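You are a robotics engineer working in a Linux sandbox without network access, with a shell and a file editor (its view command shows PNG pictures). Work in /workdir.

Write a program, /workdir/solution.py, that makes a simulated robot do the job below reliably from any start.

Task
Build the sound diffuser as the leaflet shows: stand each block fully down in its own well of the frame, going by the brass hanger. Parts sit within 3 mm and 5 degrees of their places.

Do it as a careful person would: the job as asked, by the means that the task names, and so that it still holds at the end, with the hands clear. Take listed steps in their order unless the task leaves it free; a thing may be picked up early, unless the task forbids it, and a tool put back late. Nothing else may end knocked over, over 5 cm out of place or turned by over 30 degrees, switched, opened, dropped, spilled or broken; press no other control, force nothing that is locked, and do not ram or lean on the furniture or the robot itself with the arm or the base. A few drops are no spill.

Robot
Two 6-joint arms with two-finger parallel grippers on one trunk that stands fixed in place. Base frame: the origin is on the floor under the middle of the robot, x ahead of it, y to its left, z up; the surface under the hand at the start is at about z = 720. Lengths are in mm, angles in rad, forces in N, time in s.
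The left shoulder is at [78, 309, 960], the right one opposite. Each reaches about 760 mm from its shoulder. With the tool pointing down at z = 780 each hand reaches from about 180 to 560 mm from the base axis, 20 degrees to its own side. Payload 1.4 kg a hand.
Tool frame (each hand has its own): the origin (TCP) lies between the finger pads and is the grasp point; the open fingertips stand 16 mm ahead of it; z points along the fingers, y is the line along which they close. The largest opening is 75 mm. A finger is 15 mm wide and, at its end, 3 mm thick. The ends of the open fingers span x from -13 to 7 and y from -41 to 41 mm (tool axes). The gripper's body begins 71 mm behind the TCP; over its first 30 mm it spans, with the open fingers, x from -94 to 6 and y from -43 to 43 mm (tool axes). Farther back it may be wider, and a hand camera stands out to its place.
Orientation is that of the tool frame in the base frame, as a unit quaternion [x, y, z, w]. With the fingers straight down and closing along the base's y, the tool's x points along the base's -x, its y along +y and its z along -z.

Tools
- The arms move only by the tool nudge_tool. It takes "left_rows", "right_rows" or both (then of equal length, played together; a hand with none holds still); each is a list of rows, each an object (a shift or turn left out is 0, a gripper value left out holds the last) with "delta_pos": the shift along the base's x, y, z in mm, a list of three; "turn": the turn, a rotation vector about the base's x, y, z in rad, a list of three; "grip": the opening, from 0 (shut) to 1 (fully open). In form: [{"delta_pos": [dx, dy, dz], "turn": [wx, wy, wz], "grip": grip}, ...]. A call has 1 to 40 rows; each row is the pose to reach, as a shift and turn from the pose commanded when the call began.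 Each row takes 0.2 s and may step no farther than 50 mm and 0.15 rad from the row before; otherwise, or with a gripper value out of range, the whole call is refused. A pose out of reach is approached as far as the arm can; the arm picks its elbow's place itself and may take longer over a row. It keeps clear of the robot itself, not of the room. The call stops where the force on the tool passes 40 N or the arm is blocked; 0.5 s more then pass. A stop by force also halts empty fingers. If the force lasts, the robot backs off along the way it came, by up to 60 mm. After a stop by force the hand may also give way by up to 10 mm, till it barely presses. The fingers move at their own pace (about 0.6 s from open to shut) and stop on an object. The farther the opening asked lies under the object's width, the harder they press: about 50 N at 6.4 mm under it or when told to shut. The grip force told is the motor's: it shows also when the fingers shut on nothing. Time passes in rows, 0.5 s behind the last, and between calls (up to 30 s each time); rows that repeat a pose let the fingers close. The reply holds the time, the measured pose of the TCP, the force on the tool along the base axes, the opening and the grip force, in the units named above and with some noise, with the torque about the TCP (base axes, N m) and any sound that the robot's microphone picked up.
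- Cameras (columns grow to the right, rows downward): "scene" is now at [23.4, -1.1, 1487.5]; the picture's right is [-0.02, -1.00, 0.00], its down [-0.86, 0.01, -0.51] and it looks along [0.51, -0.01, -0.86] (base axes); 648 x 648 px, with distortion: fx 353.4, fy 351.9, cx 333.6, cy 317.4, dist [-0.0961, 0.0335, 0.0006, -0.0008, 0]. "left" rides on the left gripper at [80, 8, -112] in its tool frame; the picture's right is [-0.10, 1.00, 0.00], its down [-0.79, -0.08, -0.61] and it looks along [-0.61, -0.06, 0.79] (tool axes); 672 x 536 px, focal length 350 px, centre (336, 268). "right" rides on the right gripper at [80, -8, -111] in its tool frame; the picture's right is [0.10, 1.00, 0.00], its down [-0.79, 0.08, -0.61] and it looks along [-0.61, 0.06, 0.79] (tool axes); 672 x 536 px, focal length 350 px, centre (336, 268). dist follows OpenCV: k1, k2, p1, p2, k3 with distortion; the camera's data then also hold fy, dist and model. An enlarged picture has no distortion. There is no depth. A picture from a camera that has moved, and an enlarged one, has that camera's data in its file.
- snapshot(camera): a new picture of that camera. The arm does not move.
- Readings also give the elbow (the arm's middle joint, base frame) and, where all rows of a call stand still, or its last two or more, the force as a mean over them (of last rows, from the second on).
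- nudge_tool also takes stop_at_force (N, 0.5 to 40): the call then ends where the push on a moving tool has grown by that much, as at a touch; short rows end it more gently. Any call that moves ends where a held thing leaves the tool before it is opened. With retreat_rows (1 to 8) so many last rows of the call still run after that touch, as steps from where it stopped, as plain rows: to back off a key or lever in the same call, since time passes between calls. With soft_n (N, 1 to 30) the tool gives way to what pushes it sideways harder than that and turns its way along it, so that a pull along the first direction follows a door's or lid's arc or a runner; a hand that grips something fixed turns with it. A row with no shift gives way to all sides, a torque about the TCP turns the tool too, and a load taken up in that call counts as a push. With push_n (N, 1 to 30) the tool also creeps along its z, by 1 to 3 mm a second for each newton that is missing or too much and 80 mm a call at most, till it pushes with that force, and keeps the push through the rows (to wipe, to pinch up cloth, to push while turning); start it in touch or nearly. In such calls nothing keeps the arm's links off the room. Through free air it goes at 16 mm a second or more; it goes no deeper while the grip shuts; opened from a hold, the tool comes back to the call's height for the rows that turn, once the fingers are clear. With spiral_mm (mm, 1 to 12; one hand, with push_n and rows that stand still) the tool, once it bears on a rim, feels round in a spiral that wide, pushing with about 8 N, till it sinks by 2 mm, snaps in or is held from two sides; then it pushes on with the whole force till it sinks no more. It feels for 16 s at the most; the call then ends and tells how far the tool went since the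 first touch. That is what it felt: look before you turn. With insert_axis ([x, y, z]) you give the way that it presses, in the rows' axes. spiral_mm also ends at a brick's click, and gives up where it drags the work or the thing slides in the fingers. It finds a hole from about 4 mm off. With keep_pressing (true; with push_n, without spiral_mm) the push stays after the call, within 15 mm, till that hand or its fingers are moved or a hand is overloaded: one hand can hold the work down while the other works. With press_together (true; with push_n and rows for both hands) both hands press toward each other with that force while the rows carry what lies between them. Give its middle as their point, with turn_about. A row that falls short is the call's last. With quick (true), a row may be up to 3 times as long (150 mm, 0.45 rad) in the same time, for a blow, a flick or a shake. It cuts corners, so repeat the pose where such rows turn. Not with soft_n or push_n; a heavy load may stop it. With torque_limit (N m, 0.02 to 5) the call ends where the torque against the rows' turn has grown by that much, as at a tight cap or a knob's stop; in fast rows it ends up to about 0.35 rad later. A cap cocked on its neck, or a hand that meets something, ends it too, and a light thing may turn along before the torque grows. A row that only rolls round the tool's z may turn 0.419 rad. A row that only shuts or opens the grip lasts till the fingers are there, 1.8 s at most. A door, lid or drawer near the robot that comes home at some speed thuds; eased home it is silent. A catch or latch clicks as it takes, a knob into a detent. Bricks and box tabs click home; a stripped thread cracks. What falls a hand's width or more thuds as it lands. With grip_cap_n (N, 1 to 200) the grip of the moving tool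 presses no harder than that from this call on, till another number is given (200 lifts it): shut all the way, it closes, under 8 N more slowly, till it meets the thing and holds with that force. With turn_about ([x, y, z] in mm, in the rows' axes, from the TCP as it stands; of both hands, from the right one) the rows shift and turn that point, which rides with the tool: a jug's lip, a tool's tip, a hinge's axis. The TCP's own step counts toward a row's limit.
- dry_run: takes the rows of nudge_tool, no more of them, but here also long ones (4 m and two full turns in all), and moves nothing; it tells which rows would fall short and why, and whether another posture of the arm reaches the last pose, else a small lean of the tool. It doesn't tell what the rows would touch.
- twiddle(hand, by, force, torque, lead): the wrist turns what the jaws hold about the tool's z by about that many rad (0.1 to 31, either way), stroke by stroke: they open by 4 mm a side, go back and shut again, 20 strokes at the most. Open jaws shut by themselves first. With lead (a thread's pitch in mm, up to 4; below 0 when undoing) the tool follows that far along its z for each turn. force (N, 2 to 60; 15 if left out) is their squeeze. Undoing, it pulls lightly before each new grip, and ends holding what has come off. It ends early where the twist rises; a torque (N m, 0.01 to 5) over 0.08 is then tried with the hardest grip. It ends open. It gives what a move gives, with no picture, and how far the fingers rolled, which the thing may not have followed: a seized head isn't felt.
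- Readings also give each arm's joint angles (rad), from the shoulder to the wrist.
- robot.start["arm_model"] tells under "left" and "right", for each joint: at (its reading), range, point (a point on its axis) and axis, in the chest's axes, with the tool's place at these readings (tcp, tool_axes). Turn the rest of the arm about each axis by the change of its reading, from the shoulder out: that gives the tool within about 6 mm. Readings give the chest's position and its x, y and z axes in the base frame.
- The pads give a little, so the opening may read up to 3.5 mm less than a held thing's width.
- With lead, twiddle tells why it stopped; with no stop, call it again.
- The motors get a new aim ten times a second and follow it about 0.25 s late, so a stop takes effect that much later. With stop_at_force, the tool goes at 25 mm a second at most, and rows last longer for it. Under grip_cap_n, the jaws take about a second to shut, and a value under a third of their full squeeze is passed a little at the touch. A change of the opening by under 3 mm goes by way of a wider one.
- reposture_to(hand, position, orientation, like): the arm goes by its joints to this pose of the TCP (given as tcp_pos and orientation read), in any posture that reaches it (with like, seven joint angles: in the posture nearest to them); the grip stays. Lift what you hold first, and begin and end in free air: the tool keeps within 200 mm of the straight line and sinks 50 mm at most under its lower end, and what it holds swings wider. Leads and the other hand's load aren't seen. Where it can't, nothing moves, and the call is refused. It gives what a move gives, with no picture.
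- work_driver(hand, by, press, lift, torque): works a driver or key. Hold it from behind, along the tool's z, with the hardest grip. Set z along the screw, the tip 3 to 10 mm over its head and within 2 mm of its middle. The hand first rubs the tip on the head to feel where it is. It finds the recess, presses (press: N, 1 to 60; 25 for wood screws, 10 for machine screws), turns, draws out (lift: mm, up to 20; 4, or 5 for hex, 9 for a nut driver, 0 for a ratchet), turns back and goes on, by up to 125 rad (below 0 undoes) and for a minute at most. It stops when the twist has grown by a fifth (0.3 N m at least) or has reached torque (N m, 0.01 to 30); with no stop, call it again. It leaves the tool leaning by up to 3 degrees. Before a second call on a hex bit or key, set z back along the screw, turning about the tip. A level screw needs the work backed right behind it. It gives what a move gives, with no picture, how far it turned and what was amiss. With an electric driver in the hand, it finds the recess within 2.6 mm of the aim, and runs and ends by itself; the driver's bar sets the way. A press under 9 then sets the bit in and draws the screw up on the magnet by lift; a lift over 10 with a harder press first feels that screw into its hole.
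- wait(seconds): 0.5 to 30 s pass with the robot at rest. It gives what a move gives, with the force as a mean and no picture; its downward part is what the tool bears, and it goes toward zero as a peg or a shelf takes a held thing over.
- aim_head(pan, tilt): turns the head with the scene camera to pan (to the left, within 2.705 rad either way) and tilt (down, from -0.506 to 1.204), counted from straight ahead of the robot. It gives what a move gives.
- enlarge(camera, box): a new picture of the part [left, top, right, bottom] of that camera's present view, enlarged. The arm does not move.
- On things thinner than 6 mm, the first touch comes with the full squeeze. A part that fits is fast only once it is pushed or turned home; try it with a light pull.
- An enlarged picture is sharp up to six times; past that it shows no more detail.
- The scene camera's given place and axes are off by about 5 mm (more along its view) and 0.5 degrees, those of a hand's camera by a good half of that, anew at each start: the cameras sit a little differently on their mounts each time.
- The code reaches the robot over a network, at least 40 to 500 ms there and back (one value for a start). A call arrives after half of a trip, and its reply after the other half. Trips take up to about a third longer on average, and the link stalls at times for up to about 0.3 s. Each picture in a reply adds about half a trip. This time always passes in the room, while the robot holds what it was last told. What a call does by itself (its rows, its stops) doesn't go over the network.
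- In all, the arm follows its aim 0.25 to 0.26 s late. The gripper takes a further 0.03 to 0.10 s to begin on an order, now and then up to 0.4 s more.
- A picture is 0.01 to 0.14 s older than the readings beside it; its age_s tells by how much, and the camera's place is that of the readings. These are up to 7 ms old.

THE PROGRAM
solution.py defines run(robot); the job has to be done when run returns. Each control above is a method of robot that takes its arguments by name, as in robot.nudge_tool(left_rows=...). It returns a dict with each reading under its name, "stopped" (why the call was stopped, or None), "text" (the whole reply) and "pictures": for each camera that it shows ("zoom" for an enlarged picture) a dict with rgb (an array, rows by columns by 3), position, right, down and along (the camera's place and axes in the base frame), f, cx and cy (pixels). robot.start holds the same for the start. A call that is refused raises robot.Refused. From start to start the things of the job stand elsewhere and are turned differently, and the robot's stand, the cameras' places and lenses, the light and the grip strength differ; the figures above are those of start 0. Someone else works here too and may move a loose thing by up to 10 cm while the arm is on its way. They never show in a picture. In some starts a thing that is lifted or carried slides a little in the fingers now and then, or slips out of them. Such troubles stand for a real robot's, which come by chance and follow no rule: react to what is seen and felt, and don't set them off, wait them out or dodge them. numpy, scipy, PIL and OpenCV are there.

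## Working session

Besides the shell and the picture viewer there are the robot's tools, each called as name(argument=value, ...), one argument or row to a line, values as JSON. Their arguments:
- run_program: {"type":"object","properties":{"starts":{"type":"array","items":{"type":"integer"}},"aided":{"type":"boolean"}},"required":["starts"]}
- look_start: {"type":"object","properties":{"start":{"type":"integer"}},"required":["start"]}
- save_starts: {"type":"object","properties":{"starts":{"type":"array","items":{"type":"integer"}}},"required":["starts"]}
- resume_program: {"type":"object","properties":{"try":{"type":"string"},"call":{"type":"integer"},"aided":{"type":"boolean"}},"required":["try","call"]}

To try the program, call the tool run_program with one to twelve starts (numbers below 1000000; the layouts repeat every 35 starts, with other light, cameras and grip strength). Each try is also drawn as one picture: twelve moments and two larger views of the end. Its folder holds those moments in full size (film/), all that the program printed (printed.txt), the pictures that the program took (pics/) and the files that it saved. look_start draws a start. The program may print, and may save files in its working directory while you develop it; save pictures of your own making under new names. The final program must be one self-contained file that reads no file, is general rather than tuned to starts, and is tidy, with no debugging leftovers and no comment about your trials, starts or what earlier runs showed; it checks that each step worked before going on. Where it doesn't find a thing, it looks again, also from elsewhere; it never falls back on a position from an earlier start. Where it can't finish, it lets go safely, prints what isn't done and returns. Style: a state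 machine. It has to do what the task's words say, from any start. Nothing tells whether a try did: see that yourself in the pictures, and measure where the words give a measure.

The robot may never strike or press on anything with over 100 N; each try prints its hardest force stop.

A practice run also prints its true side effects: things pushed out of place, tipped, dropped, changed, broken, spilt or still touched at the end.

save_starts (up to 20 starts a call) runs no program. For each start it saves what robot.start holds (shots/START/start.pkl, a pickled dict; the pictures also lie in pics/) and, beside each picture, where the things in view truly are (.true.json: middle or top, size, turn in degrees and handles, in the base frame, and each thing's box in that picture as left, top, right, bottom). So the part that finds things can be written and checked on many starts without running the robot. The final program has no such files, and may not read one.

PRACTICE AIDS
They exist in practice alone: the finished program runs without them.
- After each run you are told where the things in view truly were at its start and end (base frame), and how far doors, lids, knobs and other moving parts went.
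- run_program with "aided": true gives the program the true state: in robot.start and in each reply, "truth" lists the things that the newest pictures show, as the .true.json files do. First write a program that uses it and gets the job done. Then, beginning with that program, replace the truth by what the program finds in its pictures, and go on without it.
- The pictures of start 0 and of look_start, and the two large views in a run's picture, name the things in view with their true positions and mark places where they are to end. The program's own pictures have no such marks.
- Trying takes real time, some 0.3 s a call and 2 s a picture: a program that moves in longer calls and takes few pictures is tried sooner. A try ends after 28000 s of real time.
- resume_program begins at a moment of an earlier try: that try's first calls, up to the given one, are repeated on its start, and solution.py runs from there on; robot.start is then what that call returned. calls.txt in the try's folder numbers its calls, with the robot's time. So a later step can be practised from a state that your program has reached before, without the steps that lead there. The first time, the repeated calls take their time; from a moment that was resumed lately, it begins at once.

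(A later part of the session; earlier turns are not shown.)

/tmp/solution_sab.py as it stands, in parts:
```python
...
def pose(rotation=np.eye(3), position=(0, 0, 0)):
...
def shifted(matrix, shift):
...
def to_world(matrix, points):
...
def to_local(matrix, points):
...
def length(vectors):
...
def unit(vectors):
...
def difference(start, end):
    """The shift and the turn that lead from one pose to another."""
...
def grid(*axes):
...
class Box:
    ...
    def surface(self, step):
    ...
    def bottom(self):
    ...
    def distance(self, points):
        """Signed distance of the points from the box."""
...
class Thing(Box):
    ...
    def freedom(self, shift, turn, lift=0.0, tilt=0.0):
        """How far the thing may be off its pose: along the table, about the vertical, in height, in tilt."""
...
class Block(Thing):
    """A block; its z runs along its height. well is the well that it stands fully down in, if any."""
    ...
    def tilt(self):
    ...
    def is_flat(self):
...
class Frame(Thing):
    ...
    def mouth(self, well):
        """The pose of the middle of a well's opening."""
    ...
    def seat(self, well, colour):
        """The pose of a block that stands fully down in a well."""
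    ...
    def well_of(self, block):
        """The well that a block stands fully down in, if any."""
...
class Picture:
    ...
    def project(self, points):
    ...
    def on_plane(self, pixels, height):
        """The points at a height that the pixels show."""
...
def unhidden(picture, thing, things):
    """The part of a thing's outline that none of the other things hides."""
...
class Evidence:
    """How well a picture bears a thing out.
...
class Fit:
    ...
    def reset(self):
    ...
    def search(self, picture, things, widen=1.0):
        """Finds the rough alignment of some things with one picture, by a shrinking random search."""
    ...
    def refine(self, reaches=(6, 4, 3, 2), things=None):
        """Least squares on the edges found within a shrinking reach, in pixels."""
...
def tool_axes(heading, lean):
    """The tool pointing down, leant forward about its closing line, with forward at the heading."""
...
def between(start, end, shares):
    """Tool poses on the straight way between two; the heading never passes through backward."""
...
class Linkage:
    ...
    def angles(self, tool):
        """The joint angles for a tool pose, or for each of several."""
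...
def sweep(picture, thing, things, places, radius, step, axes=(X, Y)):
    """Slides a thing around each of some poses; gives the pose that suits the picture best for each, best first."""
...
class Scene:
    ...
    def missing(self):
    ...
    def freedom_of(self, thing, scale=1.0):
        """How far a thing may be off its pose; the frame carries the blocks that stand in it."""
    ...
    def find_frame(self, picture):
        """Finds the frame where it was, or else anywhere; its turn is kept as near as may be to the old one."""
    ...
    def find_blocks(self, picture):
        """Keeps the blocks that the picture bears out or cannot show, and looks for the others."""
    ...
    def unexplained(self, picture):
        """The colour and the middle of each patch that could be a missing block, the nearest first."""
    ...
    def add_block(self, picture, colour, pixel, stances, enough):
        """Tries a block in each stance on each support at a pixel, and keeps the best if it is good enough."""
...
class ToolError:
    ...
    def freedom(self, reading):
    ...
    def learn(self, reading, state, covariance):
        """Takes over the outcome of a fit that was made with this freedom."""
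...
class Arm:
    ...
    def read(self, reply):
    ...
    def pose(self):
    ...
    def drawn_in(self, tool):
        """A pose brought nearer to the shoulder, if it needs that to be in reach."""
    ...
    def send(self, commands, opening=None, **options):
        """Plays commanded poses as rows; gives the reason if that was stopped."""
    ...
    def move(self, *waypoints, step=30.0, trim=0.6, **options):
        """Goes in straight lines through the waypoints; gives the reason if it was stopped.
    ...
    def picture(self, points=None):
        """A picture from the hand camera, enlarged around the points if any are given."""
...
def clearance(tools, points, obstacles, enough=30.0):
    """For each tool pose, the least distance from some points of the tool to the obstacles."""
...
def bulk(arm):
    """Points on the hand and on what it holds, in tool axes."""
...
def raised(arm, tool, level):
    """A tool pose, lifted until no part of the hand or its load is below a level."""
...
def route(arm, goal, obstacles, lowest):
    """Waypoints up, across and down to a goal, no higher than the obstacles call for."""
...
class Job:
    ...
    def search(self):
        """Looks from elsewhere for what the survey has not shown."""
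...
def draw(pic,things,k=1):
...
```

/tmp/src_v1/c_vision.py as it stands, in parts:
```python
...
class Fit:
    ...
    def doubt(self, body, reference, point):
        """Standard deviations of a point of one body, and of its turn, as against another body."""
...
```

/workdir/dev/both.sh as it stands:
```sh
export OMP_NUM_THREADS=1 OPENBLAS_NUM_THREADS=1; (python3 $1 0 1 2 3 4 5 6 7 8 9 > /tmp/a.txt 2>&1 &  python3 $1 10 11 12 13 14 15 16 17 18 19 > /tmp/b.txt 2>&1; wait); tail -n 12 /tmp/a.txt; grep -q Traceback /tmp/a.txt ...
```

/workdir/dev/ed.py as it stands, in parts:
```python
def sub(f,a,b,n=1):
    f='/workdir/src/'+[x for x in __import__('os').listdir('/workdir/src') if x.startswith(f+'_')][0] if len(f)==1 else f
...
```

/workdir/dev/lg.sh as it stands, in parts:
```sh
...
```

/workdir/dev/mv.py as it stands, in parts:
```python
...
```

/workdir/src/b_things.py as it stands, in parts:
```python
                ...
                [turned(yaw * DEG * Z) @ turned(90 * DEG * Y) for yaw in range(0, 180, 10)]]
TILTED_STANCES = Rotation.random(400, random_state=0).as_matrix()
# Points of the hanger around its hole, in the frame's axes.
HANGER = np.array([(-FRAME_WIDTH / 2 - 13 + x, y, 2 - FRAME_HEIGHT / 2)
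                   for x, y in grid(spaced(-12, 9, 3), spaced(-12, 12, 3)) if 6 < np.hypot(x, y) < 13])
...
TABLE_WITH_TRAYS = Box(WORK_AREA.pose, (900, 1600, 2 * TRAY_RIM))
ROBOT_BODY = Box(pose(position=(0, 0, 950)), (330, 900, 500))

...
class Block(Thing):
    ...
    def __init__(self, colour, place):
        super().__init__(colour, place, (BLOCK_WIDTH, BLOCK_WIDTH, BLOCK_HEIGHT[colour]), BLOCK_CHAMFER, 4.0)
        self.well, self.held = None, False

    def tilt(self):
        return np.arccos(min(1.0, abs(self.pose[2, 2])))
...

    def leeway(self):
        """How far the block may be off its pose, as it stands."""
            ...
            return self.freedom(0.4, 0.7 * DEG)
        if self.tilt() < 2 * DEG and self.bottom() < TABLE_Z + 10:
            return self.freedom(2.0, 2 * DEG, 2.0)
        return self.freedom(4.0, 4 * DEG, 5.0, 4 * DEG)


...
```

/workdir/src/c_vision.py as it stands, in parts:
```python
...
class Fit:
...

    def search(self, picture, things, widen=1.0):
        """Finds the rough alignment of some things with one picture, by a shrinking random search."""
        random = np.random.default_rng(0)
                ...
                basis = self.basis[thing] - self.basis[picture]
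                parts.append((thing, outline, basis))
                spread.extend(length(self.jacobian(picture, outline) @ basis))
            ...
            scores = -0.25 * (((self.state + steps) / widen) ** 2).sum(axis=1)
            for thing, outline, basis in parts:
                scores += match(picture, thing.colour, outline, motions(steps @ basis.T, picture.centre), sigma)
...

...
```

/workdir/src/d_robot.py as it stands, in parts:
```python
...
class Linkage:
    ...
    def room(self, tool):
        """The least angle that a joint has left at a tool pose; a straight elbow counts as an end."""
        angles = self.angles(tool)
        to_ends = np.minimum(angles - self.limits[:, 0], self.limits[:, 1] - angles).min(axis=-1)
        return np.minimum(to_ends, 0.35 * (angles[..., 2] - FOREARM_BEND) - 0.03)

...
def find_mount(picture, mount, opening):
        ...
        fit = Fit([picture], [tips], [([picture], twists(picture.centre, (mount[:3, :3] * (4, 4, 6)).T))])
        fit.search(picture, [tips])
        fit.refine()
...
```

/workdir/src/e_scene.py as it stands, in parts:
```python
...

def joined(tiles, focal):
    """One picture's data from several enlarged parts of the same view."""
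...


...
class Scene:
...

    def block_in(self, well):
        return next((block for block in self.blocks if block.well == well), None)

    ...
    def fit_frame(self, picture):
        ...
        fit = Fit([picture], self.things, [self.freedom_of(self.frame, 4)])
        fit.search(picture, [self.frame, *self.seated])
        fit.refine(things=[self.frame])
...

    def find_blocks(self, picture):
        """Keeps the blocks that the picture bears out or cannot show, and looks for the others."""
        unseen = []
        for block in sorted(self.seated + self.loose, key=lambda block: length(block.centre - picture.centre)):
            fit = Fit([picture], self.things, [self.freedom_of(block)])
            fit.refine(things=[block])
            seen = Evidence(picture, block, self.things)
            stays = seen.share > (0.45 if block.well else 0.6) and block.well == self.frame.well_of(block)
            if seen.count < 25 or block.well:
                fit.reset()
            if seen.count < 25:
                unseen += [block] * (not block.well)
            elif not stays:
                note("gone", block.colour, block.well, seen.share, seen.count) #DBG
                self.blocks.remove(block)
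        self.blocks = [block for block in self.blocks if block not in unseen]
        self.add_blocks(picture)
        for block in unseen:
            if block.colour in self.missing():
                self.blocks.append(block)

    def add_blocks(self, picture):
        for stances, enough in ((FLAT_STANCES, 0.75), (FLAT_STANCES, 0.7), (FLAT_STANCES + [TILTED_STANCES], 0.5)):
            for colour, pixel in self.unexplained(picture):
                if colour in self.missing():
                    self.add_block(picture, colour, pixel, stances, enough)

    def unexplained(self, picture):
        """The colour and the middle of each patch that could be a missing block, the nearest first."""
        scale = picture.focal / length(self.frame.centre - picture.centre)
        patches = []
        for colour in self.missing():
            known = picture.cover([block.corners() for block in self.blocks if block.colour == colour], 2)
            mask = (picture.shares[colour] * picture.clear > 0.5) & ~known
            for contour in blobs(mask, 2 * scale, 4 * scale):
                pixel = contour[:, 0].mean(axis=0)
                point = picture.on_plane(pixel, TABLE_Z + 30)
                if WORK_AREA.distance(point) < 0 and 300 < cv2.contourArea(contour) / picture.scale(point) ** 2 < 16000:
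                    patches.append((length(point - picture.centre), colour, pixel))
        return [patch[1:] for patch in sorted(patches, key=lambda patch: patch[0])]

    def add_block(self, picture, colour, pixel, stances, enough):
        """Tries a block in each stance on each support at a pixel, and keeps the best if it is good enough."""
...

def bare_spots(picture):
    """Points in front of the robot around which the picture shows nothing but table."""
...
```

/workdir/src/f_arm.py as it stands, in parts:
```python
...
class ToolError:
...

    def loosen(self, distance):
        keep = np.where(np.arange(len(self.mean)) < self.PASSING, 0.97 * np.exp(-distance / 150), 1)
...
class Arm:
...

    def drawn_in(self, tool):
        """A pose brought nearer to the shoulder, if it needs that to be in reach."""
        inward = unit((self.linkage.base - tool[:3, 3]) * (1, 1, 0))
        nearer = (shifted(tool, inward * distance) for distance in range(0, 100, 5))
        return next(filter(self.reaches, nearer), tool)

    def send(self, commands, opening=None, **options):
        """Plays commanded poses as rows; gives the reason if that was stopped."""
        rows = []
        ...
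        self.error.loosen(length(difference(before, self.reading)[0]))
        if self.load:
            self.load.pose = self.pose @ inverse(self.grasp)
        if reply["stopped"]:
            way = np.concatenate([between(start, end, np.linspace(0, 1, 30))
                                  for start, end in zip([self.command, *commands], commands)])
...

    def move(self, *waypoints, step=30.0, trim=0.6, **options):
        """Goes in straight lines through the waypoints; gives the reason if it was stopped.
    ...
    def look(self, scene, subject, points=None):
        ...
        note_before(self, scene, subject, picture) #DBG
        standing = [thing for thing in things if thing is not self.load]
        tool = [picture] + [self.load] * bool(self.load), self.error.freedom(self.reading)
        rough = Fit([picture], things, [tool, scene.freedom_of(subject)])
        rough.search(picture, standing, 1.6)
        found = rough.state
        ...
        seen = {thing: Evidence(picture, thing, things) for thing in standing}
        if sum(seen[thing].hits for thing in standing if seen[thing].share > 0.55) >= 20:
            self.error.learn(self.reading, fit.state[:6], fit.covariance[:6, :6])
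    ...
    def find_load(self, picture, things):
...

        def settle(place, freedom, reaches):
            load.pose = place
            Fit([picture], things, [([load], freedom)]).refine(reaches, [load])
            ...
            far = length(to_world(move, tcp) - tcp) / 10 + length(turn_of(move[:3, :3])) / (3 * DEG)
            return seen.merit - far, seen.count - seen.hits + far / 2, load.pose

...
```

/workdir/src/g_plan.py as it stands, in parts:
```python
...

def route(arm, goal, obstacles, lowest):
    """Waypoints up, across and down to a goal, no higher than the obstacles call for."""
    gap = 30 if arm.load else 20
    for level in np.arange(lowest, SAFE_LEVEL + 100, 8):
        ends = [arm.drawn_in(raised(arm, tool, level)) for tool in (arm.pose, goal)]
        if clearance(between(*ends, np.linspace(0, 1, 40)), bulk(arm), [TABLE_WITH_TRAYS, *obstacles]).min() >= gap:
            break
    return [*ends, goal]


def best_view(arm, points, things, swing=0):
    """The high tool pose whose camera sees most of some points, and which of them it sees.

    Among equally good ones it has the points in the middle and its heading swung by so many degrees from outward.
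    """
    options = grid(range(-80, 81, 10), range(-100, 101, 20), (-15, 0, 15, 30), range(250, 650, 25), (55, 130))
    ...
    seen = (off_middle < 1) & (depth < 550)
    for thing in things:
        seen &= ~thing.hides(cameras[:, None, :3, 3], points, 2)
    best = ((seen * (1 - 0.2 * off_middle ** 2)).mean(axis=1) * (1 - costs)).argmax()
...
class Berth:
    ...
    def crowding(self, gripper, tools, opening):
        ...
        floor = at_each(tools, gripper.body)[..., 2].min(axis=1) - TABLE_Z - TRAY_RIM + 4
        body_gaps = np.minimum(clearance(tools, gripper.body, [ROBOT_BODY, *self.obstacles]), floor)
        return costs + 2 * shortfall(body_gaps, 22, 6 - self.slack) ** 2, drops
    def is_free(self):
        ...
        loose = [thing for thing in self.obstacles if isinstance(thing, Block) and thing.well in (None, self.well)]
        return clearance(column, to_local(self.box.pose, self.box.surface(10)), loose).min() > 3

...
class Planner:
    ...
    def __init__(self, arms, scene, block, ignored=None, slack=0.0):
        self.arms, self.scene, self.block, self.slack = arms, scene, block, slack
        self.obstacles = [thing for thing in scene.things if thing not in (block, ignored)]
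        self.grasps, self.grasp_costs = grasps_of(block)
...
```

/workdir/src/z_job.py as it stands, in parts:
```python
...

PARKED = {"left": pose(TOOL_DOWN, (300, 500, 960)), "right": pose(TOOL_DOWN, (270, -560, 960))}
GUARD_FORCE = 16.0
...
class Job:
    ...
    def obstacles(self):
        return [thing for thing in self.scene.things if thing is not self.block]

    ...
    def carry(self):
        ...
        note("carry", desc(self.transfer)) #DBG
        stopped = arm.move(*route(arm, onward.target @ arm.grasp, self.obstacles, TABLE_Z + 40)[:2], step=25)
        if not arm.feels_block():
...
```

View /tmp/g.png

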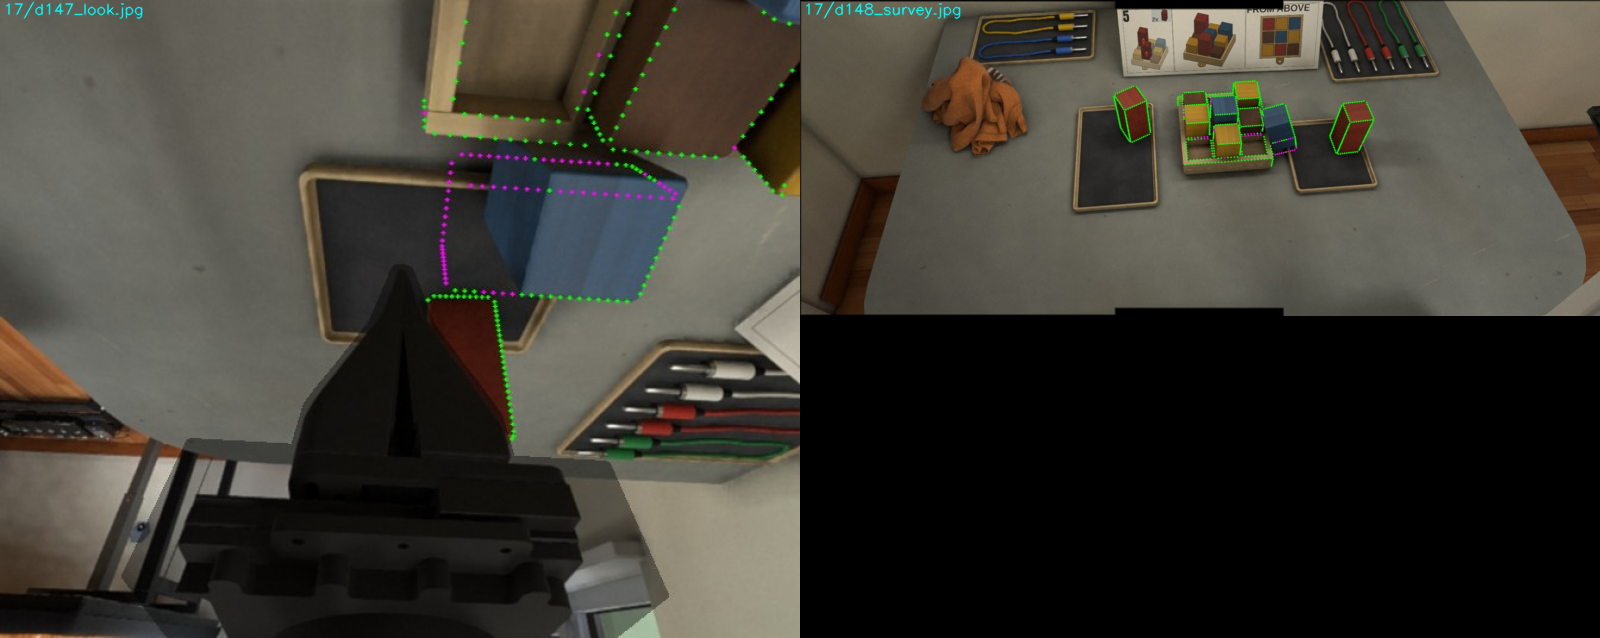

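```bash
cd /workdir && cat > /tmp/e.py <<'E'
exec(open('dev/ed.py').read())
cut('e','    def find_blocks(self, picture):','    def unexplained(','''    def find_blocks(self, picture):
        """Keeps the blocks that the picture bears out or cannot show, and looks for the others."""
        unseen = []
        for block in sorted(self.loose, key=lambda block: length(block.centre - picture.centre)):
            if Evidence(picture, block, self.things).count < 25:
                unseen.append(block)
                self.blocks.remove(block)
            elif not self.stays(picture, block):
                self.blocks.remove(block)
        self.add_blocks(picture)
        # The seated blocks come last, since a fallen one may hide them.
        self.blocks = [block for block in self.blocks if not block.well or self.stays(picture, block)]
        self.add_blocks(picture)
        for block in self.loose:
            self.refit(picture, block)
        for block in unseen:
            if block.colour in self.missing():
                self.blocks.append(block)

    def stays(self, picture, block):
        """Settles a block on the nearest edges, and tells whether it may still be there."""
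        fit = Fit([picture], self.things, [self.freedom_of(block)])
        fit.refine(things=[block])
        seen = Evidence(picture, block, self.things)
        if seen.count >= 25 and seen.share <= (0.45 if block.well else 0.6): note("gone", block.colour, block.well, seen.share, seen.count) #DBG
        if block.well:
            fit.reset()
            return seen.count < 25 or seen.share > 0.45
        return seen.share > 0.6 and not self.frame.well_of(block)

    def add_blocks(self, picture):
        for stances, enough in ((FLAT_STANCES, WELL_SUITED), (FLAT_STANCES, WELL_SUITED), (ALL_STANCES, 0.5)):
            for colour, pixel in self.unexplained(picture):
                block = Block(colour, np.eye(4))
                if colour in self.missing() and self.place(picture, block, pixel, stances, enough):
                    self.blocks.append(block)

    def refit(self, picture, block):
        """Looks for a better pose for a block that a picture bears out only in part."""
        seen = Evidence(picture, block, self.things)
        if seen.share < WELL_SUITED and seen.count >= 25:
            self.place(picture, block, picture.project(block.centre), ALL_STANCES, self.suits(picture, block) + 0.05)

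''')
cut('e','    def add_block(self, picture, colour','def bare_spots','''    def place(self, picture, block, pixel, stances, enough):
        """Gives a block the pose at a pixel that suits the picture best, if there is one that is good enough."""
        before = block.pose
        best = before, enough
        for likelihood in self.trials(picture, block, pixel, stances):
            score = self.suits(picture, block) + likelihood
            if score > best[1]:
                best = block.pose, score
        block.pose = best[0]
        block.well = self.frame.well_of(block)
        if best[0] is not before: note("found", block.colour, block.centre, block.tilt() / DEG, block.well, best[1]) #DBG
        return best[0] is not before

    def trials(self, picture, block, pixel, stances):
        """Puts a block into each well and each stance on each support at a pixel, yielding how likely that is."""
        frame, things = self.frame, [*self.besides(block), block]
        floors, over_frame = [TABLE_Z + TRAY_FLOOR / 2], picture.on_plane(pixel, frame.top() + 30) - 30 * Z
        if frame.distance(over_frame) < 20:
            floors += [frame.top() - WELL_DEPTH / 2, frame.top()]
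            floors += sorted({round(other.top()) for other in self.seated if other.distance(over_frame) < 40})
        for well in WELLS:
            if length(frame.mouth(well)[:3, 3] - over_frame) < 60 and not self.block_in(well):
                block.pose = frame.seat(well, block.colour)
                yield 0.12
        for floor, rotations in itertools.product(floors, stances):
            places = [pose(turn, picture.on_plane(pixel, floor + np.abs(turn[2]) @ block.half)) for turn in rotations]
            tilted = rotations is TILTED_STANCES
            for block.pose in sweep(picture, block, things, places, 16 if tilted else 40, 4)[:8 if tilted else 2]:
                if not tilted:
                    Fit([picture], things, [self.freedom_of(block, 2)]).refine(things=[block])
                    yield -0.03 * (block.tilt() > 2 * DEG)
                if stances is ALL_STANCES:
                    fit = Fit([picture], things, [([block], block.freedom(8, 8 * DEG, 8, 8 * DEG))])
                    fit.search(picture, [block])
                    fit.refine(things=[block])
                    yield -0.07

    def suits(self, picture, block):
        """How well a block's pose suits a picture and the other things, up to 1."""
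        seen = Evidence(picture, block, self.things)
        return seen.share * seen.count / (seen.count + 4) - 0.3 * self.cannot_be(block)

    def cannot_be(self, block):
        """Whether a block reaches into another thing, or floats."""
        others, well = self.besides(block), self.frame.well_of(block)
        if well:
            return self.block_in(well) in others
        core = to_world(block.pose, grid(*[(-0.7, 0, 0.7)] * 3) * block.half)
        gap = min(thing.distance(block.surface(10)).min() for thing in others)
        depth = max(-thing.distance(core).min() - 10 * (thing is self.frame) for thing in others)
        return depth > 2 or gap > 10 and block.bottom() > TABLE_Z + TRAY_RIM + 5


''')
sub('e','''    def block_in(self, well):''','''    def besides(self, *some):
        return [thing for thing in self.things if thing not in some]

    def block_in(self, well):''')
sub('b','''TILTED_STANCES = Rotation.random(400, random_state=0).as_matrix()
''','''TILTED_STANCES = Rotation.random(400, random_state=0).as_matrix()
ALL_STANCES = [*FLAT_STANCES, TILTED_STANCES]
''')
sub('e','''def joined(tiles, focal):''','''WELL_SUITED = 0.85  # a block's pose that suits a picture so well is not questioned


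def joined(tiles, focal):''')
E
python3 /tmp/e.py; cat dev/util.py | head -30; cat dev/par.sh; cat dev/t8.py
```

```text
import glob,pickle,time,sys
for f in sorted(glob.glob('/workdir/src/[a-y]_*.py')): exec(compile(open(f).read(),f,'exec'))
np.set_printoptions(precision=2,suppress=True,linewidth=170)
S=[0,1,2,3,4,7,9,10,13,14,17,19]
def from_truth(tr):
    out=[]
    for t in tr:
        if 'diffuser block' in t['name']: out.append(Block(t['name'].split()[0],pose(turned(Z*t['yaw']*DEG),t['centre'])))
        elif 'frame' in t['name']: out.append(Frame(pose(turned(Z*(t['yaw']+90)*DEG),t['centre'])@pose(position=14*X)))
    return out
def draw(pic,things,k=1):
    im=cv2.resize((pic.rgb*(0.6+0.4*pic.clear[...,None])).clip(0,255).astype('uint8'),None,fx=k,fy=k,interpolation=cv2.INTER_CUBIC)
    for t in things:
        o=in_view(pic,t,things);o=o[o.kinds!=FACE]
        if not len(o):continue
        off,st=find_edges(pic,t.colour,o,3)
        for p,a,b in zip(pic.project(o.points),off,st):
            cv2.circle(im,tuple((((p+.5)*k-.5)*16).astype(int)),16,(0,255,0) if b>.12 and abs(a)<1.5 else (255,0,255),-1,cv2.LINE_AA,4)
    return im
def sheet(ims,n,w=None,path='/tmp/g.png'):
    if w: ims=[cv2.resize(i,(w,i.shape[0]*w//i.shape[1]),interpolation=cv2.INTER_AREA) for i in ims]
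    H=max(i.shape[0] for i in ims);W=max(i.shape[1] for i in ims)
    ims=[np.pad(i,((0,H-i.shape[0]),(0,W-i.shape[1]),(0,0))) for i in ims]
    while len(ims)%n: ims.append(ims[0]*0)
    cv2.imwrite(path,np.vstack([np.hstack(ims[i:i+n]) for i in range(0,len(ims),n)])[...,::-1])
def note(*a): pass
note_move=note_look=note
def d6(a,b):
    s,t=difference(a,b);return np.r_[s,t/DEG].round(1)
export OMP_NUM_THREADS=1 OPENBLAS_NUM_THREADS=1; s=$1; shift; printf '%s\n' "$@" | xargs -P2 -n1 python3 $s
exec(open('/workdir/dev/util.py').read())
ims=[]
for s in [int(a) for a in sys.argv[1:]] or S:
    d=pickle.load(open(f'runs/005_start{s}/log.pkl','rb'));t0=time.time()
    th=from_truth(d['truth']);p=Picture(joined(d['tiles'],950));t1=time.time()
    sc=Scene();ok=sc.find_frame(p);t2=time.time()
    sc.find_blocks(p);t3=time.time()
    plan=read_plan(p);plan2=read_plan(Picture(d['leaf'],p.table))
    fm=lambda q:q and ''.join(q[w][0] if q[w]!='brown' else 'n' for w in WELLS[::-1])
    print(s,ok,'%.1f %.1f %.1f'%(t1-t0,t2-t1,t3-t2),sc.missing(),fm(plan),int(p.table[1]),'maxerr',max(int(min(length(t.centre-u.centre) for u in th if u.colour==t.colour)) for t in sc.things),'minshare %.2f'%min(Evidence(p,t,sc.things).share for t in sc.things),'maxtilt',max(int(t.tilt()/DEG) for t in sc.blocks))
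    ims.append(draw(p,sc.things))
sheet(ims[:6],2,900)
```

```bash
cd /workdir && cat > /tmp/e.py <<'E'
exec(open('dev/ed.py').read())
cut('e','''        core = to_world(block.pose, grid(*[(-0.7, 0, 0.7)] * 3) * block.half)''','''

def bare_spots''','''        core = to_world(block.pose, grid(*[(-0.7, 0, 0.7)] * 3) * block.half)
        sunk = to_local(self.frame.pose, core[self.frame.distance(core) < -2])
        wells = np.round(sunk[:, :2] / WELL_PITCH)
        alone = all(thing.distance(block.surface(10)).min() > 10 for thing in others)
        return ((wells != wells[:1]).any() or (sunk[:, 2] < 0).any() or alone and block.bottom() > TABLE_Z + TRAY_RIM + 5
                or any(thing.distance(core).min() < -2 for thing in others if thing is not self.frame))
''')
E
python3 /tmp/e.py
cat > dev/r2.py <<'E'
# replay surveys that found a block anew or had a doubtful one
exec(open('/workdir/dev/rep.py').read())
run=sys.argv[1].split(':')[0];only=[int(x) for x in sys.argv[1].split(':')[1:]]
R=[r for r in records(run) if r['kind']!='move'];out=[];T=[]
for i,r in enumerate(R):
    if r['kind']!='survey' or not r['before'] or only and r['n'] not in only: continue
    p=pic_of(r);p.pose=r['cam'];old=scene_of(r['after']);sc=scene_of(r['before'])
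    worst=min([Evidence(p,b,old.things).share for b in old.loose],default=1)
    if worst>.88 and len(sc.blocks)==9 and all(min(length(b.centre-c.centre) for c in sc.blocks)<8 for b in old.blocks) and not only: continue
    t0=time.time();sc.find_frame(p);sc.find_blocks(p);T.append(time.time()-t0)
    truth=list(r['truth'] or [])
    for q in R[i+1:i+3]:
        if q['state']!='APPROACH':break
        truth+=q['truth'] or []
    def rate(s):
        o=[]
        for b in s.blocks:
            if b.held: continue
            c=[x for x in truth if x['name']==b.colour+' diffuser block' and length(x['centre']-b.centre)<45];e=Evidence(p,b,s.things).share
            x=min(c,key=lambda x:length(x['centre']-b.centre)) if c else None
            dt=abs(min(x['tilt'],180-x['tilt'])-b.tilt()/DEG) if x else 0
            if dt>7 or e<.8 and not b.well: o.append('%s%d%s%s'%(b.colour[:2],100*e,'w'*bool(b.well),'/T%d'%dt if x else '?'))
        return ' '.join(o+['-'+m for m in s.missing()])
    a,b=rate(old),rate(sc)
    if a or b: out.append('%d[%s>%s]'%(r['n'],a,b))
    if only: cv2.imwrite('/tmp/s_%s_%d.jpg'%(run[9:],r['n']),draw(p,sc.things)[...,::-1])
print(run,len(T),'%.0fs'%max(T,default=0),' '.join(out))
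E
time bash dev/par.sh dev/r2.py 012_start{5,6,8,10,11,12,13,14,15,17,18,19}
```

```text
012_start5 6 1s 
012_start6 16 8s 
012_start10 8 8s 
012_start8 10 17s 81[ye96/T70>]
012_start11 10 17s 30[ye88/T79>] 36[ye84/T72>] 40[ye79/T72>] 45[ye84/T71>] 49[ye79/T71>] 53[ye79/T71 ye75/T47>ye79/T30] 57[ye80/T71 ye79/T47>ye81/T47] 62[ye72/T69 ye79/T47>ye79/T47] 69[ye70/T63>ye69/T63]
012_start13 4 7s 
012_start12 9 29s 86[bl83/T56>bl96/T15] 97[ye90/T15>ye94/T67]
012_start15 4 1s 
012_start14 11 6s 61[>ye100/T57] 68[>ye100/T57] 82[>ye98/T55] 89[>ye98/T55]
012_start18 2 14s 
012_start19 4 1s 
012_start17 7 11s 50[br77/T1>] 55[br74/T0 -blue>-blue] 129[bl85/T68>] 134[bl87/T68>bl89/T68] 145[bl81/T69>] 148[bl84/T68>]
real	3m34.040s
user	6m32.612s
sys	0m6.517s
```

```bash
cd /workdir && bash dev/par.sh dev/r2.py 012_start14:61 012_start11:57 012_start12:97 012_start17:134 && python3 - <<'E'
import cv2,numpy as np
ims=[]
for f in ['14_61','11_57','12_97','17_134']:
    im=cv2.imread('/tmp/s_%s.jpg'%f);ims.append(im[130:560,480:1280])
cv2.imwrite('/tmp/g.png',np.vstack([np.hstack(ims[:2]),np.hstack(ims[2:])]))
E
```

```text
012_start11 1 4s 57[ye80/T71 ye79/T47>ye81/T47]
012_start14 1 5s 61[>ye100/T57]
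012_start17 1 1s 134[bl87/T68>bl89/T68]
012_start12 1 9s 97[ye90/T15>ye94/T67]
```

View /tmp/g.png

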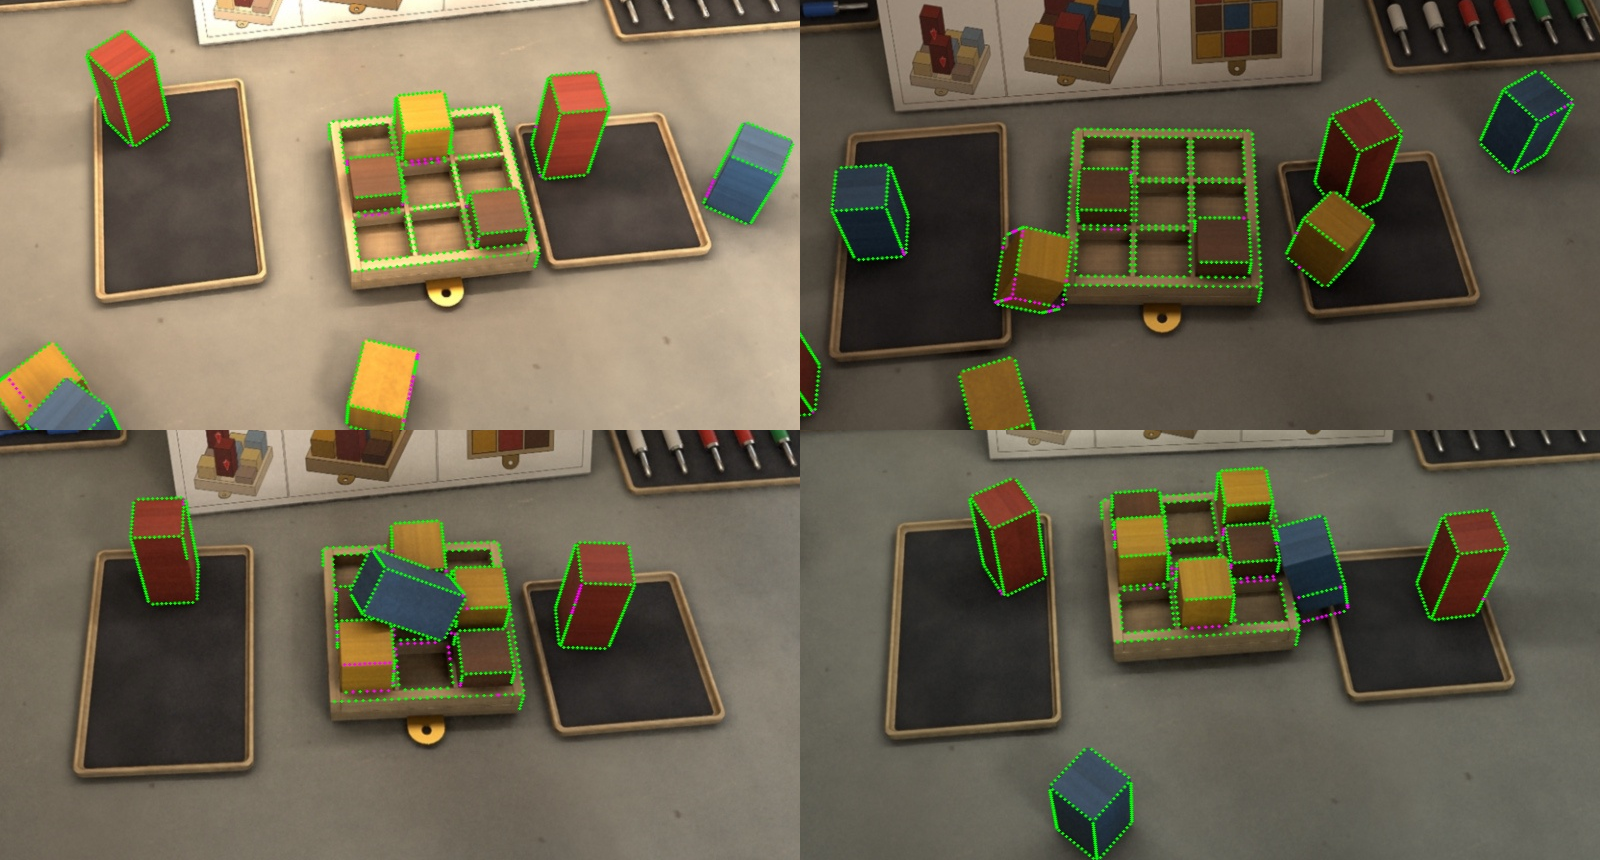

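```bash
cd /workdir && cat > /tmp/e.py <<'E'
exec(open('dev/ed.py').read())
# ---- scene
sub('e','''WELL_SUITED = 0.85  # a block's pose that suits a picture so well is not questioned


''','')
sub('e','''        for block in self.loose:
            self.refit(picture, block)
''','')
cut('e','    def add_blocks(self, picture):','    def unexplained(','''    def add_blocks(self, picture):
        for stances, enough in ((FLAT_STANCES, 0.8), (FLAT_STANCES, 0.8), (ALL_STANCES, 0.5)):
            for colour, pixel in self.unexplained(picture):
                block = Block(colour, np.eye(4))
                if colour in self.missing() and self.place([picture], block, pixel, stances, enough):
                    block.doubtful = not block.well and (stances is ALL_STANCES or not block.stands_on_table())
                    self.blocks.append(block)

    def refit(self, pictures, block):
        """Settles a block by several pictures, and gives it another stance if that suits them better."""
        Fit(pictures, self.things, [self.freedom_of(block, 2)]).refine(things=[block])
        self.place(pictures, block, pictures[0].project(block.centre), ALL_STANCES, self.suits(pictures, block) + 0.02)

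''')
cut('e','    def place(self, picture, block','    def cannot_be','''    def place(self, pictures, block, pixel, stances, enough):
        """Gives a block the most suitable pose at a pixel of the first picture, if there is one that is good enough."""
        before = block.pose
        best = before, enough
        for place in self.trials(pictures, block, pixel, stances):
            best = max(best, (place, self.suits(pictures, block)), key=lambda entry: entry[1])
        block.pose = best[0]
        block.well = self.frame.well_of(block)
        if best[0] is not before: note("found", block.colour, block.centre, block.tilt() / DEG, block.well, best[1]) #DBG
        return best[0] is not before

    def trials(self, pictures, block, pixel, stances):
        """Puts a block into each well, and in each stance on each support, at a pixel; yields each pose."""
        picture, frame, things = pictures[0], self.frame, [*self.besides(block), block]
        floors, over_frame = [TABLE_Z + TRAY_FLOOR / 2], picture.on_plane(pixel, frame.top() + 30) - 30 * Z
        if frame.distance(over_frame) < 20:
            floors += [frame.top() - WELL_DEPTH / 2, frame.top()]
            floors += sorted({round(other.top()) for other in self.seated if other.distance(over_frame) < 40})
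        for well in WELLS:
            if length(frame.mouth(well)[:3, 3] - over_frame) < 60 and not self.block_in(well):
                block.pose = frame.seat(well, block.colour)
                yield block.pose
        for floor, rotations in itertools.product(floors, stances):
            places = [pose(turn, picture.on_plane(pixel, floor + np.abs(turn[2]) @ block.half)) for turn in rotations]
            tilted = rotations is TILTED_STANCES
            for block.pose in sweep(picture, block, things, places, 16 if tilted else 40, 4)[:8 if tilted else 2]:
                if not tilted:
                    Fit(pictures, things, [self.freedom_of(block, 2)]).refine(things=[block])
                    yield block.pose
                if stances is ALL_STANCES:
                    fit = Fit(pictures, things, [([block], block.freedom(8, 8 * DEG, 8, 8 * DEG))])
                    fit.search([block])
                    fit.refine(things=[block])
                    yield block.pose

    def suits(self, pictures, block):
        """How well a block's pose suits some pictures and the other things; the plainer stances are favoured."""
        seen = [Evidence(picture, block, self.things) for picture in pictures]
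        plain = 0.12 * bool(self.frame.well_of(block)) - 0.03 * (block.tilt() > 2 * DEG) - 0.04 * (not block.is_flat())
        shares = sum(view.share * view.count for view in seen) / sum(view.count + 4 for view in seen)
        return shares + plain - 0.3 * self.cannot_be(block)

''')
sub('e','fit.search(picture, [self.frame, *self.seated])','fit.search([self.frame, *self.seated])')
sub('d','fit.search(picture, [tips])','fit.search([tips])')
sub('c','''    def search(self, picture, things, widen=1.0):
        """Finds the rough alignment of some things with one picture, by a shrinking random search."""''','''    def search(self, things, widen=1.0):
        """Finds the rough alignment of some things with the pictures, by a shrinking random search."""''')
sub('c','''        for thing in things:
            outline = unhidden(picture, thing, self.things)''','''        for picture, thing in itertools.product(self.pictures, things):
            outline = unhidden(picture, thing, self.things)''')
sub('c','parts.append((thing, outline, basis))','parts.append((picture, thing, outline, basis))')
sub('c','for thing, outline, basis in parts:','for picture, thing, outline, basis in parts:')
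sub('b','''        self.well, self.held = None, False
''','''        self.well, self.held = None, False
        self.doubtful = False  # whether its pose calls for a closer look
''')
sub('b','''    def leeway(self):''','''    def stands_on_table(self):
        return self.tilt() < 2 * DEG and self.bottom() < TABLE_Z + 10

    def leeway(self):''')
sub('b','''        if self.tilt() < 2 * DEG and self.bottom() < TABLE_Z + 10:
            return self.freedom(2.0''','''        if self.stands_on_table():
            return self.freedom(2.0''')
# ---- arm
sub('d','''a straight elbow counts as an end."""''','''a nearly straight elbow counts as an end."""''')
sub('d','0.35 * (angles[..., 2] - FOREARM_BEND) - 0.03','0.5 * (angles[..., 2] - FOREARM_BEND) - 0.19')
cut('f','    def drawn_in(self, tool):','    def send(','''    def drawn_in(self, tool):
        """A pose brought clear of the trunk, or nearer to the shoulder, if it needs that to be in reach."""
        tool = shifted(tool, max(0, TRUNK_FRONT + 12 - to_world(tool, self.gripper.body)[:, 0].min()) * X)
        inward = unit((self.linkage.base - tool[:3, 3]) * (1, 1, 0))
        nearer = (shifted(tool, inward * distance) for distance in range(0, 160, 6))
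        return next(filter(self.reaches, nearer), tool)

''')
sub('b','ROBOT_BODY = Box(pose(position=(0, 0, 950)), (330, 900, 500))','TRUNK_FRONT = 165.0\nTRUNK = Box(pose(position=(0, 0, 950)), (2 * TRUNK_FRONT, 900, 500))')
sub('g','ROBOT_BODY','TRUNK')
cut('f','''        if reply["stopped"]:
            way''','    def move(','''        shift, turn = difference(commands[-1], self.reading)
        stopped = reply["stopped"] or ("fell short" if length(shift) > 30 or length(turn) > 10 * DEG else None)
        if stopped == "fell short": note("SHORT", d6(commands[-1], self.reading), reply["text"][-300:]) #DBG
        if stopped:
            way = np.concatenate([between(start, end, np.linspace(0, 1, 30))
                                  for start, end in zip([self.command, *commands], commands)])
            self.command = way[length((way - self.reading)[:, :3] * (30, 30, 30, 1)).sum(axis=1).argmin()]
        else:
            self.command = commands[-1]
        return stopped

''')
sub('f','rough.search(picture, standing, 1.6)','rough.search(standing, 1.6)')
cut('f','''        if sum(seen[thing].hits for thing in standing''','''        if self.load:
            self.find_load''','''        count = sum(view.count for view in seen.values())
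        if sum(view.hits for view in seen.values() if view.share > 0.55) >= max(20, 0.25 * count):
            self.error.learn(self.reading, fit.state[:6], fit.covariance[:6, :6])
        else:
            fit.reset()
            self.error.doubt(0.1 * (points is None and count > 60))
''')
sub('f','''    def loosen(self, distance):''','''    def doubt(self, share):
        self.covariance += share * (np.eye(len(self.mean)) - self.covariance)

    def loosen(self, distance):''')
sub('f','''            return seen.merit - far, seen''','''            far += 100 * (load.distance(pads).min() > -2)
            return seen.merit - far, seen''')
sub('f','''
        def settle(place, freedom, reaches):''','''        pads = to_world(self.pose, grid([-3], [0], (-20, -5, 10)))

        def settle(place, freedom, reaches):''')
# ---- plan
cut('g','def route(arm','def best_view','''def route(arm, goal, obstacles, lowest):
    """Waypoints up, across and down to a goal, no higher than the obstacles call for."""
    gap, points = 30 if arm.load else 20, bulk(arm)
    shift, turn = difference(arm.pose, goal)
    shares = np.linspace(0, 1, 2 + int(max(length(shift[:2]) / 120, length(turn) / 0.3)))
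    for level in np.arange(lowest, SAFE_LEVEL + 100, 8):
        straight = between(raised(arm, arm.pose, level), raised(arm, goal, level), shares)
        way = [arm.drawn_in(raised(arm, tool, level)) for tool in straight]
        passed = np.concatenate([between(*leg, np.linspace(0, 1, 12)) for leg in zip(way, way[1:])])
        if clearance(passed, points, [TABLE_WITH_TRAYS, *obstacles]).min() >= gap:
            break
    return [*way, goal]


''')
sub('g','''loose).min() > 3''','''loose).min() > 3 - self.slack''')
sub('g','''        self.obstacles = [thing for thing in scene.things if thing not in (block, ignored)]''','''        self.obstacles = scene.besides(block, ignored)''')
sub('z','''        return [thing for thing in self.scene.things if thing is not self.block]''','''        return self.scene.besides(self.block)''')
sub('f','''        standing = [thing for thing in things if thing is not self.load]''','''        standing = scene.besides(self.load)''')
sub('z','TABLE_Z + 40)[:2], step=25)','TABLE_Z + 40)[:-1], step=25)')
sub('z','''PARKED = {"left": pose(TOOL_DOWN, (300, 500, 960)), "right": pose(TOOL_DOWN, (270, -560, 960))}''','''PARKED = {"left": pose(tool_axes(20 * DEG, 12 * DEG), (320, 510, 960)),
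          "right": pose(tool_axes(-25 * DEG, 12 * DEG), (305, -570, 960))}''')
E
python3 /tmp/e.py; time bash dev/both.sh dev/t11.py | sed -E 's/ d[0-9]+ x-?[0-9]+//g'
```

```text
0 9s brR(l40 c2.8) brR(l35 c3.6) yeR(l25 c0.3) yeR(l40 c1.4) yeL(l35 c1.0) blR(l25 c2.0) blL>(l15 c4.0) blR(l15 c1.5) reR(l35 c0.8) reL(l50 c3.4)
1 7s brR(l25 c1.6) brR(l30 c1.8) yeR(l30 c0.8) yeR(l20 c0.1) yeR(l40 c1.3) blR(l35 c2.6) blL>(l10 c4.2) blR(l25 c1.6) reR(l35 c1.2) reL(l45 c3.3)
2 8s brR(l20 c1.5) brR(l5 c1.3) yeR(l25 c0.3) yeR(l25 c0.3) yeR(l30 c0.5) blR(l25 c1.9) blL>(l25 c4.2) blR(l15 c1.4) reR(l30 c0.6) reR(l45 c2.2)
3 17s brR(l45 c3.7) brR(l30 c1.9) yeR(l50 c5.3) yeL>(l20 c3.4) yeR(l35 c0.8) yeL(l50 c4.8) blR(l40 c2.5) blL>(l25 c4.5) blR(l25 c1.6) reR(l45 c2.4) reL(l55 c5.8)
4 10s brL(l40 c2.7) brR(l20 c1.7) yeR(l45 c3.0) yeR(l45 c2.1) yeL(l35 c2.1) blR(l45 c3.3) blL>(l20 c5.2) blR(l40 c2.5) reL(l50 c4.7) reR(l30 c0.6)
5 7s brR(l30 c1.9) brR(l30 c2.5) yeR(l35 c0.9) yeR(l40 c2.3) yeL(l30 c0.6) blR(l30 c2.7) blL(l50 c4.4) reR(l45 c1.8) reL(l40 c1.6)
6 5s brR(l25 c1.8) brL(l35 c2.1) yeR(l30 c0.6) yeR(l30 c0.7) yeL(l25 c1.2) blR(l25 c1.7) blL(l40 c2.5) reR(l40 c1.3) reL(l35 c0.9)
7 11s brR(l25 c1.7) brR(l30 c4.2) yeR(l35 c1.2) yeR(l40 c2.2) yeL(l40 c1.4) blR(l35 c2.5) blL>(l20 c4.3) blR(l25 c1.6) reR(l40 c1.2) reL>(l35 c3.5) reR(l15 c0.0)
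8 8s brR(l35 c2.1) brR(l15 c1.4) yeR(l40 c2.6) yeR(l45 c2.0) yeR(l40 c3.0) blR(l25 c1.6) blL>(l20 c4.0) blR(l10 c1.4) reR(l30 c0.8) reL(l50 c4.3)
9 4s brL(l40 c2.3) brR(l40 c4.2) yeR(l40 c1.5) yeR(l50 c3.2) yeL(l35 c1.1) blR(l40 c2.9) blL(l50 c4.2) reR(l50 c3.0) reL(l40 c1.3)
10 10s brR(l25 c1.6) brR(l10 c1.4) yeR(l35 c2.2) yeR(l25 c0.3) yeR(l40 c2.4) blR(l20 c1.6) blL>(l15 c3.8) blR(l5 c1.3) reR(l25 c0.3) reL(l45 c3.0)
11 6s brL(l30 c1.9) brR(l5 c1.2) yeR(l30 c0.6) yeR(l35 c0.9) yeL(l20 c0.5) blR(l25 c1.8) blL(l40 c2.7) reR(l40 c1.5) reL(l30 c0.8)
12 10s brR(l20 c1.5) brR(l25 c1.7) yeR(l30 c0.6) yeR(l35 c1.0) yeL(l35 c1.7) blR(l30 c2.0) blL>(l20 c4.1) blR(l20 c1.5) reR(l35 c0.9) reL(l45 c2.3)
13 10s brR(l30 c1.9) brR(l0 c2.0) yeR(l35 c0.9) yeR(l20 c0.3) yeR(l40 c1.8) blR(l35 c2.7) blL>(l10 c4.2) blR(l25 c1.7) reR(l40 c1.5) reL>(l35 c3.6) reR(l15 c0.1)
14 9s brR(l20 c1.6) brR(l5 c1.2) yeR(l30 c0.5) yeR(l50 c4.2) blL>(l30 c5.3) yeL(l40 c3.1) blR(l30 c1.9) blR(l20 c1.5) reR(l35 c0.9) reL(l55 c5.2)
15 7s brR(l20 c1.5) brR(l5 c1.3) yeR(l25 c0.3) yeR(l25 c0.5) yeR(l40 c1.5) blR(l25 c1.9) blR(l50 c4.5) reR(l35 c0.8) reL>(l35 c3.6) reR(l10 c0.0)
16 incomplete
17 6s brR(l45 c3.8) brR(l30 c1.9) yeR(l40 c1.2) yeR(l40 c1.2) yeR(l40 c1.2) blR(l35 c2.6) blL(l45 c4.0) reR(l45 c1.9) reR(l50 c4.9)
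18 16s brL(l45 c3.1) brR(l30 c4.2) yeR(l50 c4.2) yeR(l35 c1.2) yeL(l35 c1.8) reR>(l15 c6.7) blR(l50 c4.2) blL>(l25 c5.8) blR(l45 c3.1) reL(l55 c6.1) reL(l45 c2.2)
19 10s brR(l25 c1.6) brR(l30 c2.1) yeR(l30 c0.6) yeR(l35 c0.9) blL>(l30 c5.9) yeL(l35 c3.2) blR(l30 c1.9) blR(l25 c1.9) reR(l40 c1.2) reL(l50 c4.3)
real	1m25.821s
user	2m35.081s
sys	0m7.460s
```

```bash
cd /workdir && bash dev/lg.sh 012_start6 d080 d097 190 | sed -E 's/ERR.*//' | grep -v "slid?"; python3 dev/mv.py 012_start6 $(grep d085 runs/012_start6/log.txt | awk '{print $1-1, $1+16}') | cut -c1-150
```

```text
 505 d080 s1.6 *wo100 ye100 br100 re100 *ye100 G [-0.4 -0.4 6.2 44.0] foot [1.9 -2.9 84.1] rot [-0.0 -0.9 -0.5] Fz0 
 508 d081 s1.1 *wo100 ye98 br92 re96 br100 *ye100 G [-0.4 -0.4 6.2 44.0] foot [-2.5 1.4 56.4] rot [0.8 0.4 -0.2] Fz0 
 512 d082 s0.4 *wo96 ye100 br78 re100 br93 *ye90 G [-0.4 -0.5 6.1 44.0] foot [0.2 0.3 4.0] rot [0.1 0.2 -0.1] Fz1 
 514 d083 s2.5 *wo98 ye100 br87 re100 br98 *ye83 G [-0.5 -0.5 6.1 44.0] foot [1.9 0.1 -3.5] rot [-0.4 -0.3 0.2] Fz7 
 519 d084 s1.5 *wo100 ye100 br94 re99 br100 *ye100 G [-0.5 -0.5 6.1 44.0] foot [1.7 -0.7 50.9] rot [-0.3 -0.0 0.3] Fz0 
 523 d085 s0.7 *wo92 ye100 br83 re100 br97 *ye84 G [-0.5 -0.5 6.1 44.0] foot [-0.0 0.3 5.5] rot [-0.3 0.0 0.1] Fz1 
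 525 d086 s1.5 *wo96 ye90 br83 re98 br94 G [-0.6 -0.5 6.1 44.0] foot [1.9 -0.0 -5.4] rot [0.1 -0.8 0.6] Fz6 
 527 d087 s2.8 *wo98 ye100 br86 re88 br97 G [-0.6 -0.5 6.1 44.0] foot [1.7 -0.0 -9.0] rot [0.4 -1.5 0.8] Fz12 
 532 d088 s1.7 *wo8 ye14 br8 re100 br0 *ye44 G [-0.6 -0.5 6.3 44.1] foot [-10.4 4.8 37.2] rot [1.2 2.8 -0.3] Fz-4 
 540 d089 [] [488.1 -80.7 738.0] 1094 wo97 ye95w br94w re100 bl97 re100 bl100 br88w ye100 ye0
 540 carry left yellow->(0, -1) (l44 d23.7 x-0.6 dr0 c2.5)
 549 d090 s0.4 *wo100 ye100 br100 re98 *ye91 G [-0.4 -0.5 6.8 44.1] foot [3.7 -3.6 80.9] rot [-0.6 -0.4 -0.8] Fz0 
 552 d091 s0.9 *wo100 ye97 br100 re100 br100 *ye86 G [-0.4 -0.5 6.9 44.3] foot [0.6 -1.7 54.6] rot [-0.0 0.3 -0.0] Fz0 
 555 d092 s0.7 *wo94 ye98 br90 re99 br94 *ye84 G [-0.5 -0.5 7.3 44.4] foot [-1.3 1.5 3.9] rot [0.3 0.4 0.0] Fz2 
 558 d093 s2.9 *wo92 ye100 br90 re100 br96 *ye88 G [-0.5 -0.5 7.5 44.5] foot [-1.2 1.3 0.6] rot [0.2 0.2 0.2] Fz1 
 560 d094 s1.5 *wo94 ye95 br88 re100 br97 *ye77 G [-0.5 -0.5 7.6 44.6] foot [0.3 0.9 -7.8] rot [0.2 0.1 0.2] Fz0 
 562 d095 s2.4 *wo96 ye95 br83 re99 br91 G [-0.5 -0.5 7.5 44.6] foot [0.4 0.5 -10.8] rot [0.8 -1.0 0.2] Fz8 
 567 d096 s1.2 *wo7 ye9 br10 re88 br0 *ye56 G [-0.6 -0.5 7.6 44.6] foot [-10.0 5.8 39.1] rot [1.3 2.5 -0.4] Fz-5 
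 574 d097 [] [475.8 -91.2 738.0] 1067 wo98 ye98w br94w re100 bl97 re100 bl100 br69w ye100 ye0
523 INSE 8 [ 486. -119.  800.] lag [-0.5 -0.1  2.3 -0.3  0.1  0.2] q [0.85 1.04 1.13 0.33 1.99 0.56] F [0. 0. 1.] 
525 INSE 3 [ 489. -119.  788.] lag [ 2.1  0.9  2.4  0.1 -0.7  0.6] q [0.85 1.06 1.13 0.3  1.99 0.56] F [-5.  6.  6.] 
527 INSE 3 [ 489. -118.  782.] lag [ 2.   1.1  7.3  0.5 -1.3  1.1] q [0.85 1.08 1.14 0.28 1.99 0.56] F [-6.  2. 13.] 
532 INSE 14 [ 480. -114.  832.] lag [ -8.3   3.4 -14.2   1.    2.5  -0.5] q [0.85 0.97 1.05 0.48 1.99 0.56] F [ 3. -4. -4.] 
535 INSE 3 [ 488. -119.  856.] lag [ 7.8 -5.2  4.2 -1.5 -2.1  0.3] q [0.85 0.96 1.02 0.56 1.96 0.57] F [-0. -0. -2.] 
```

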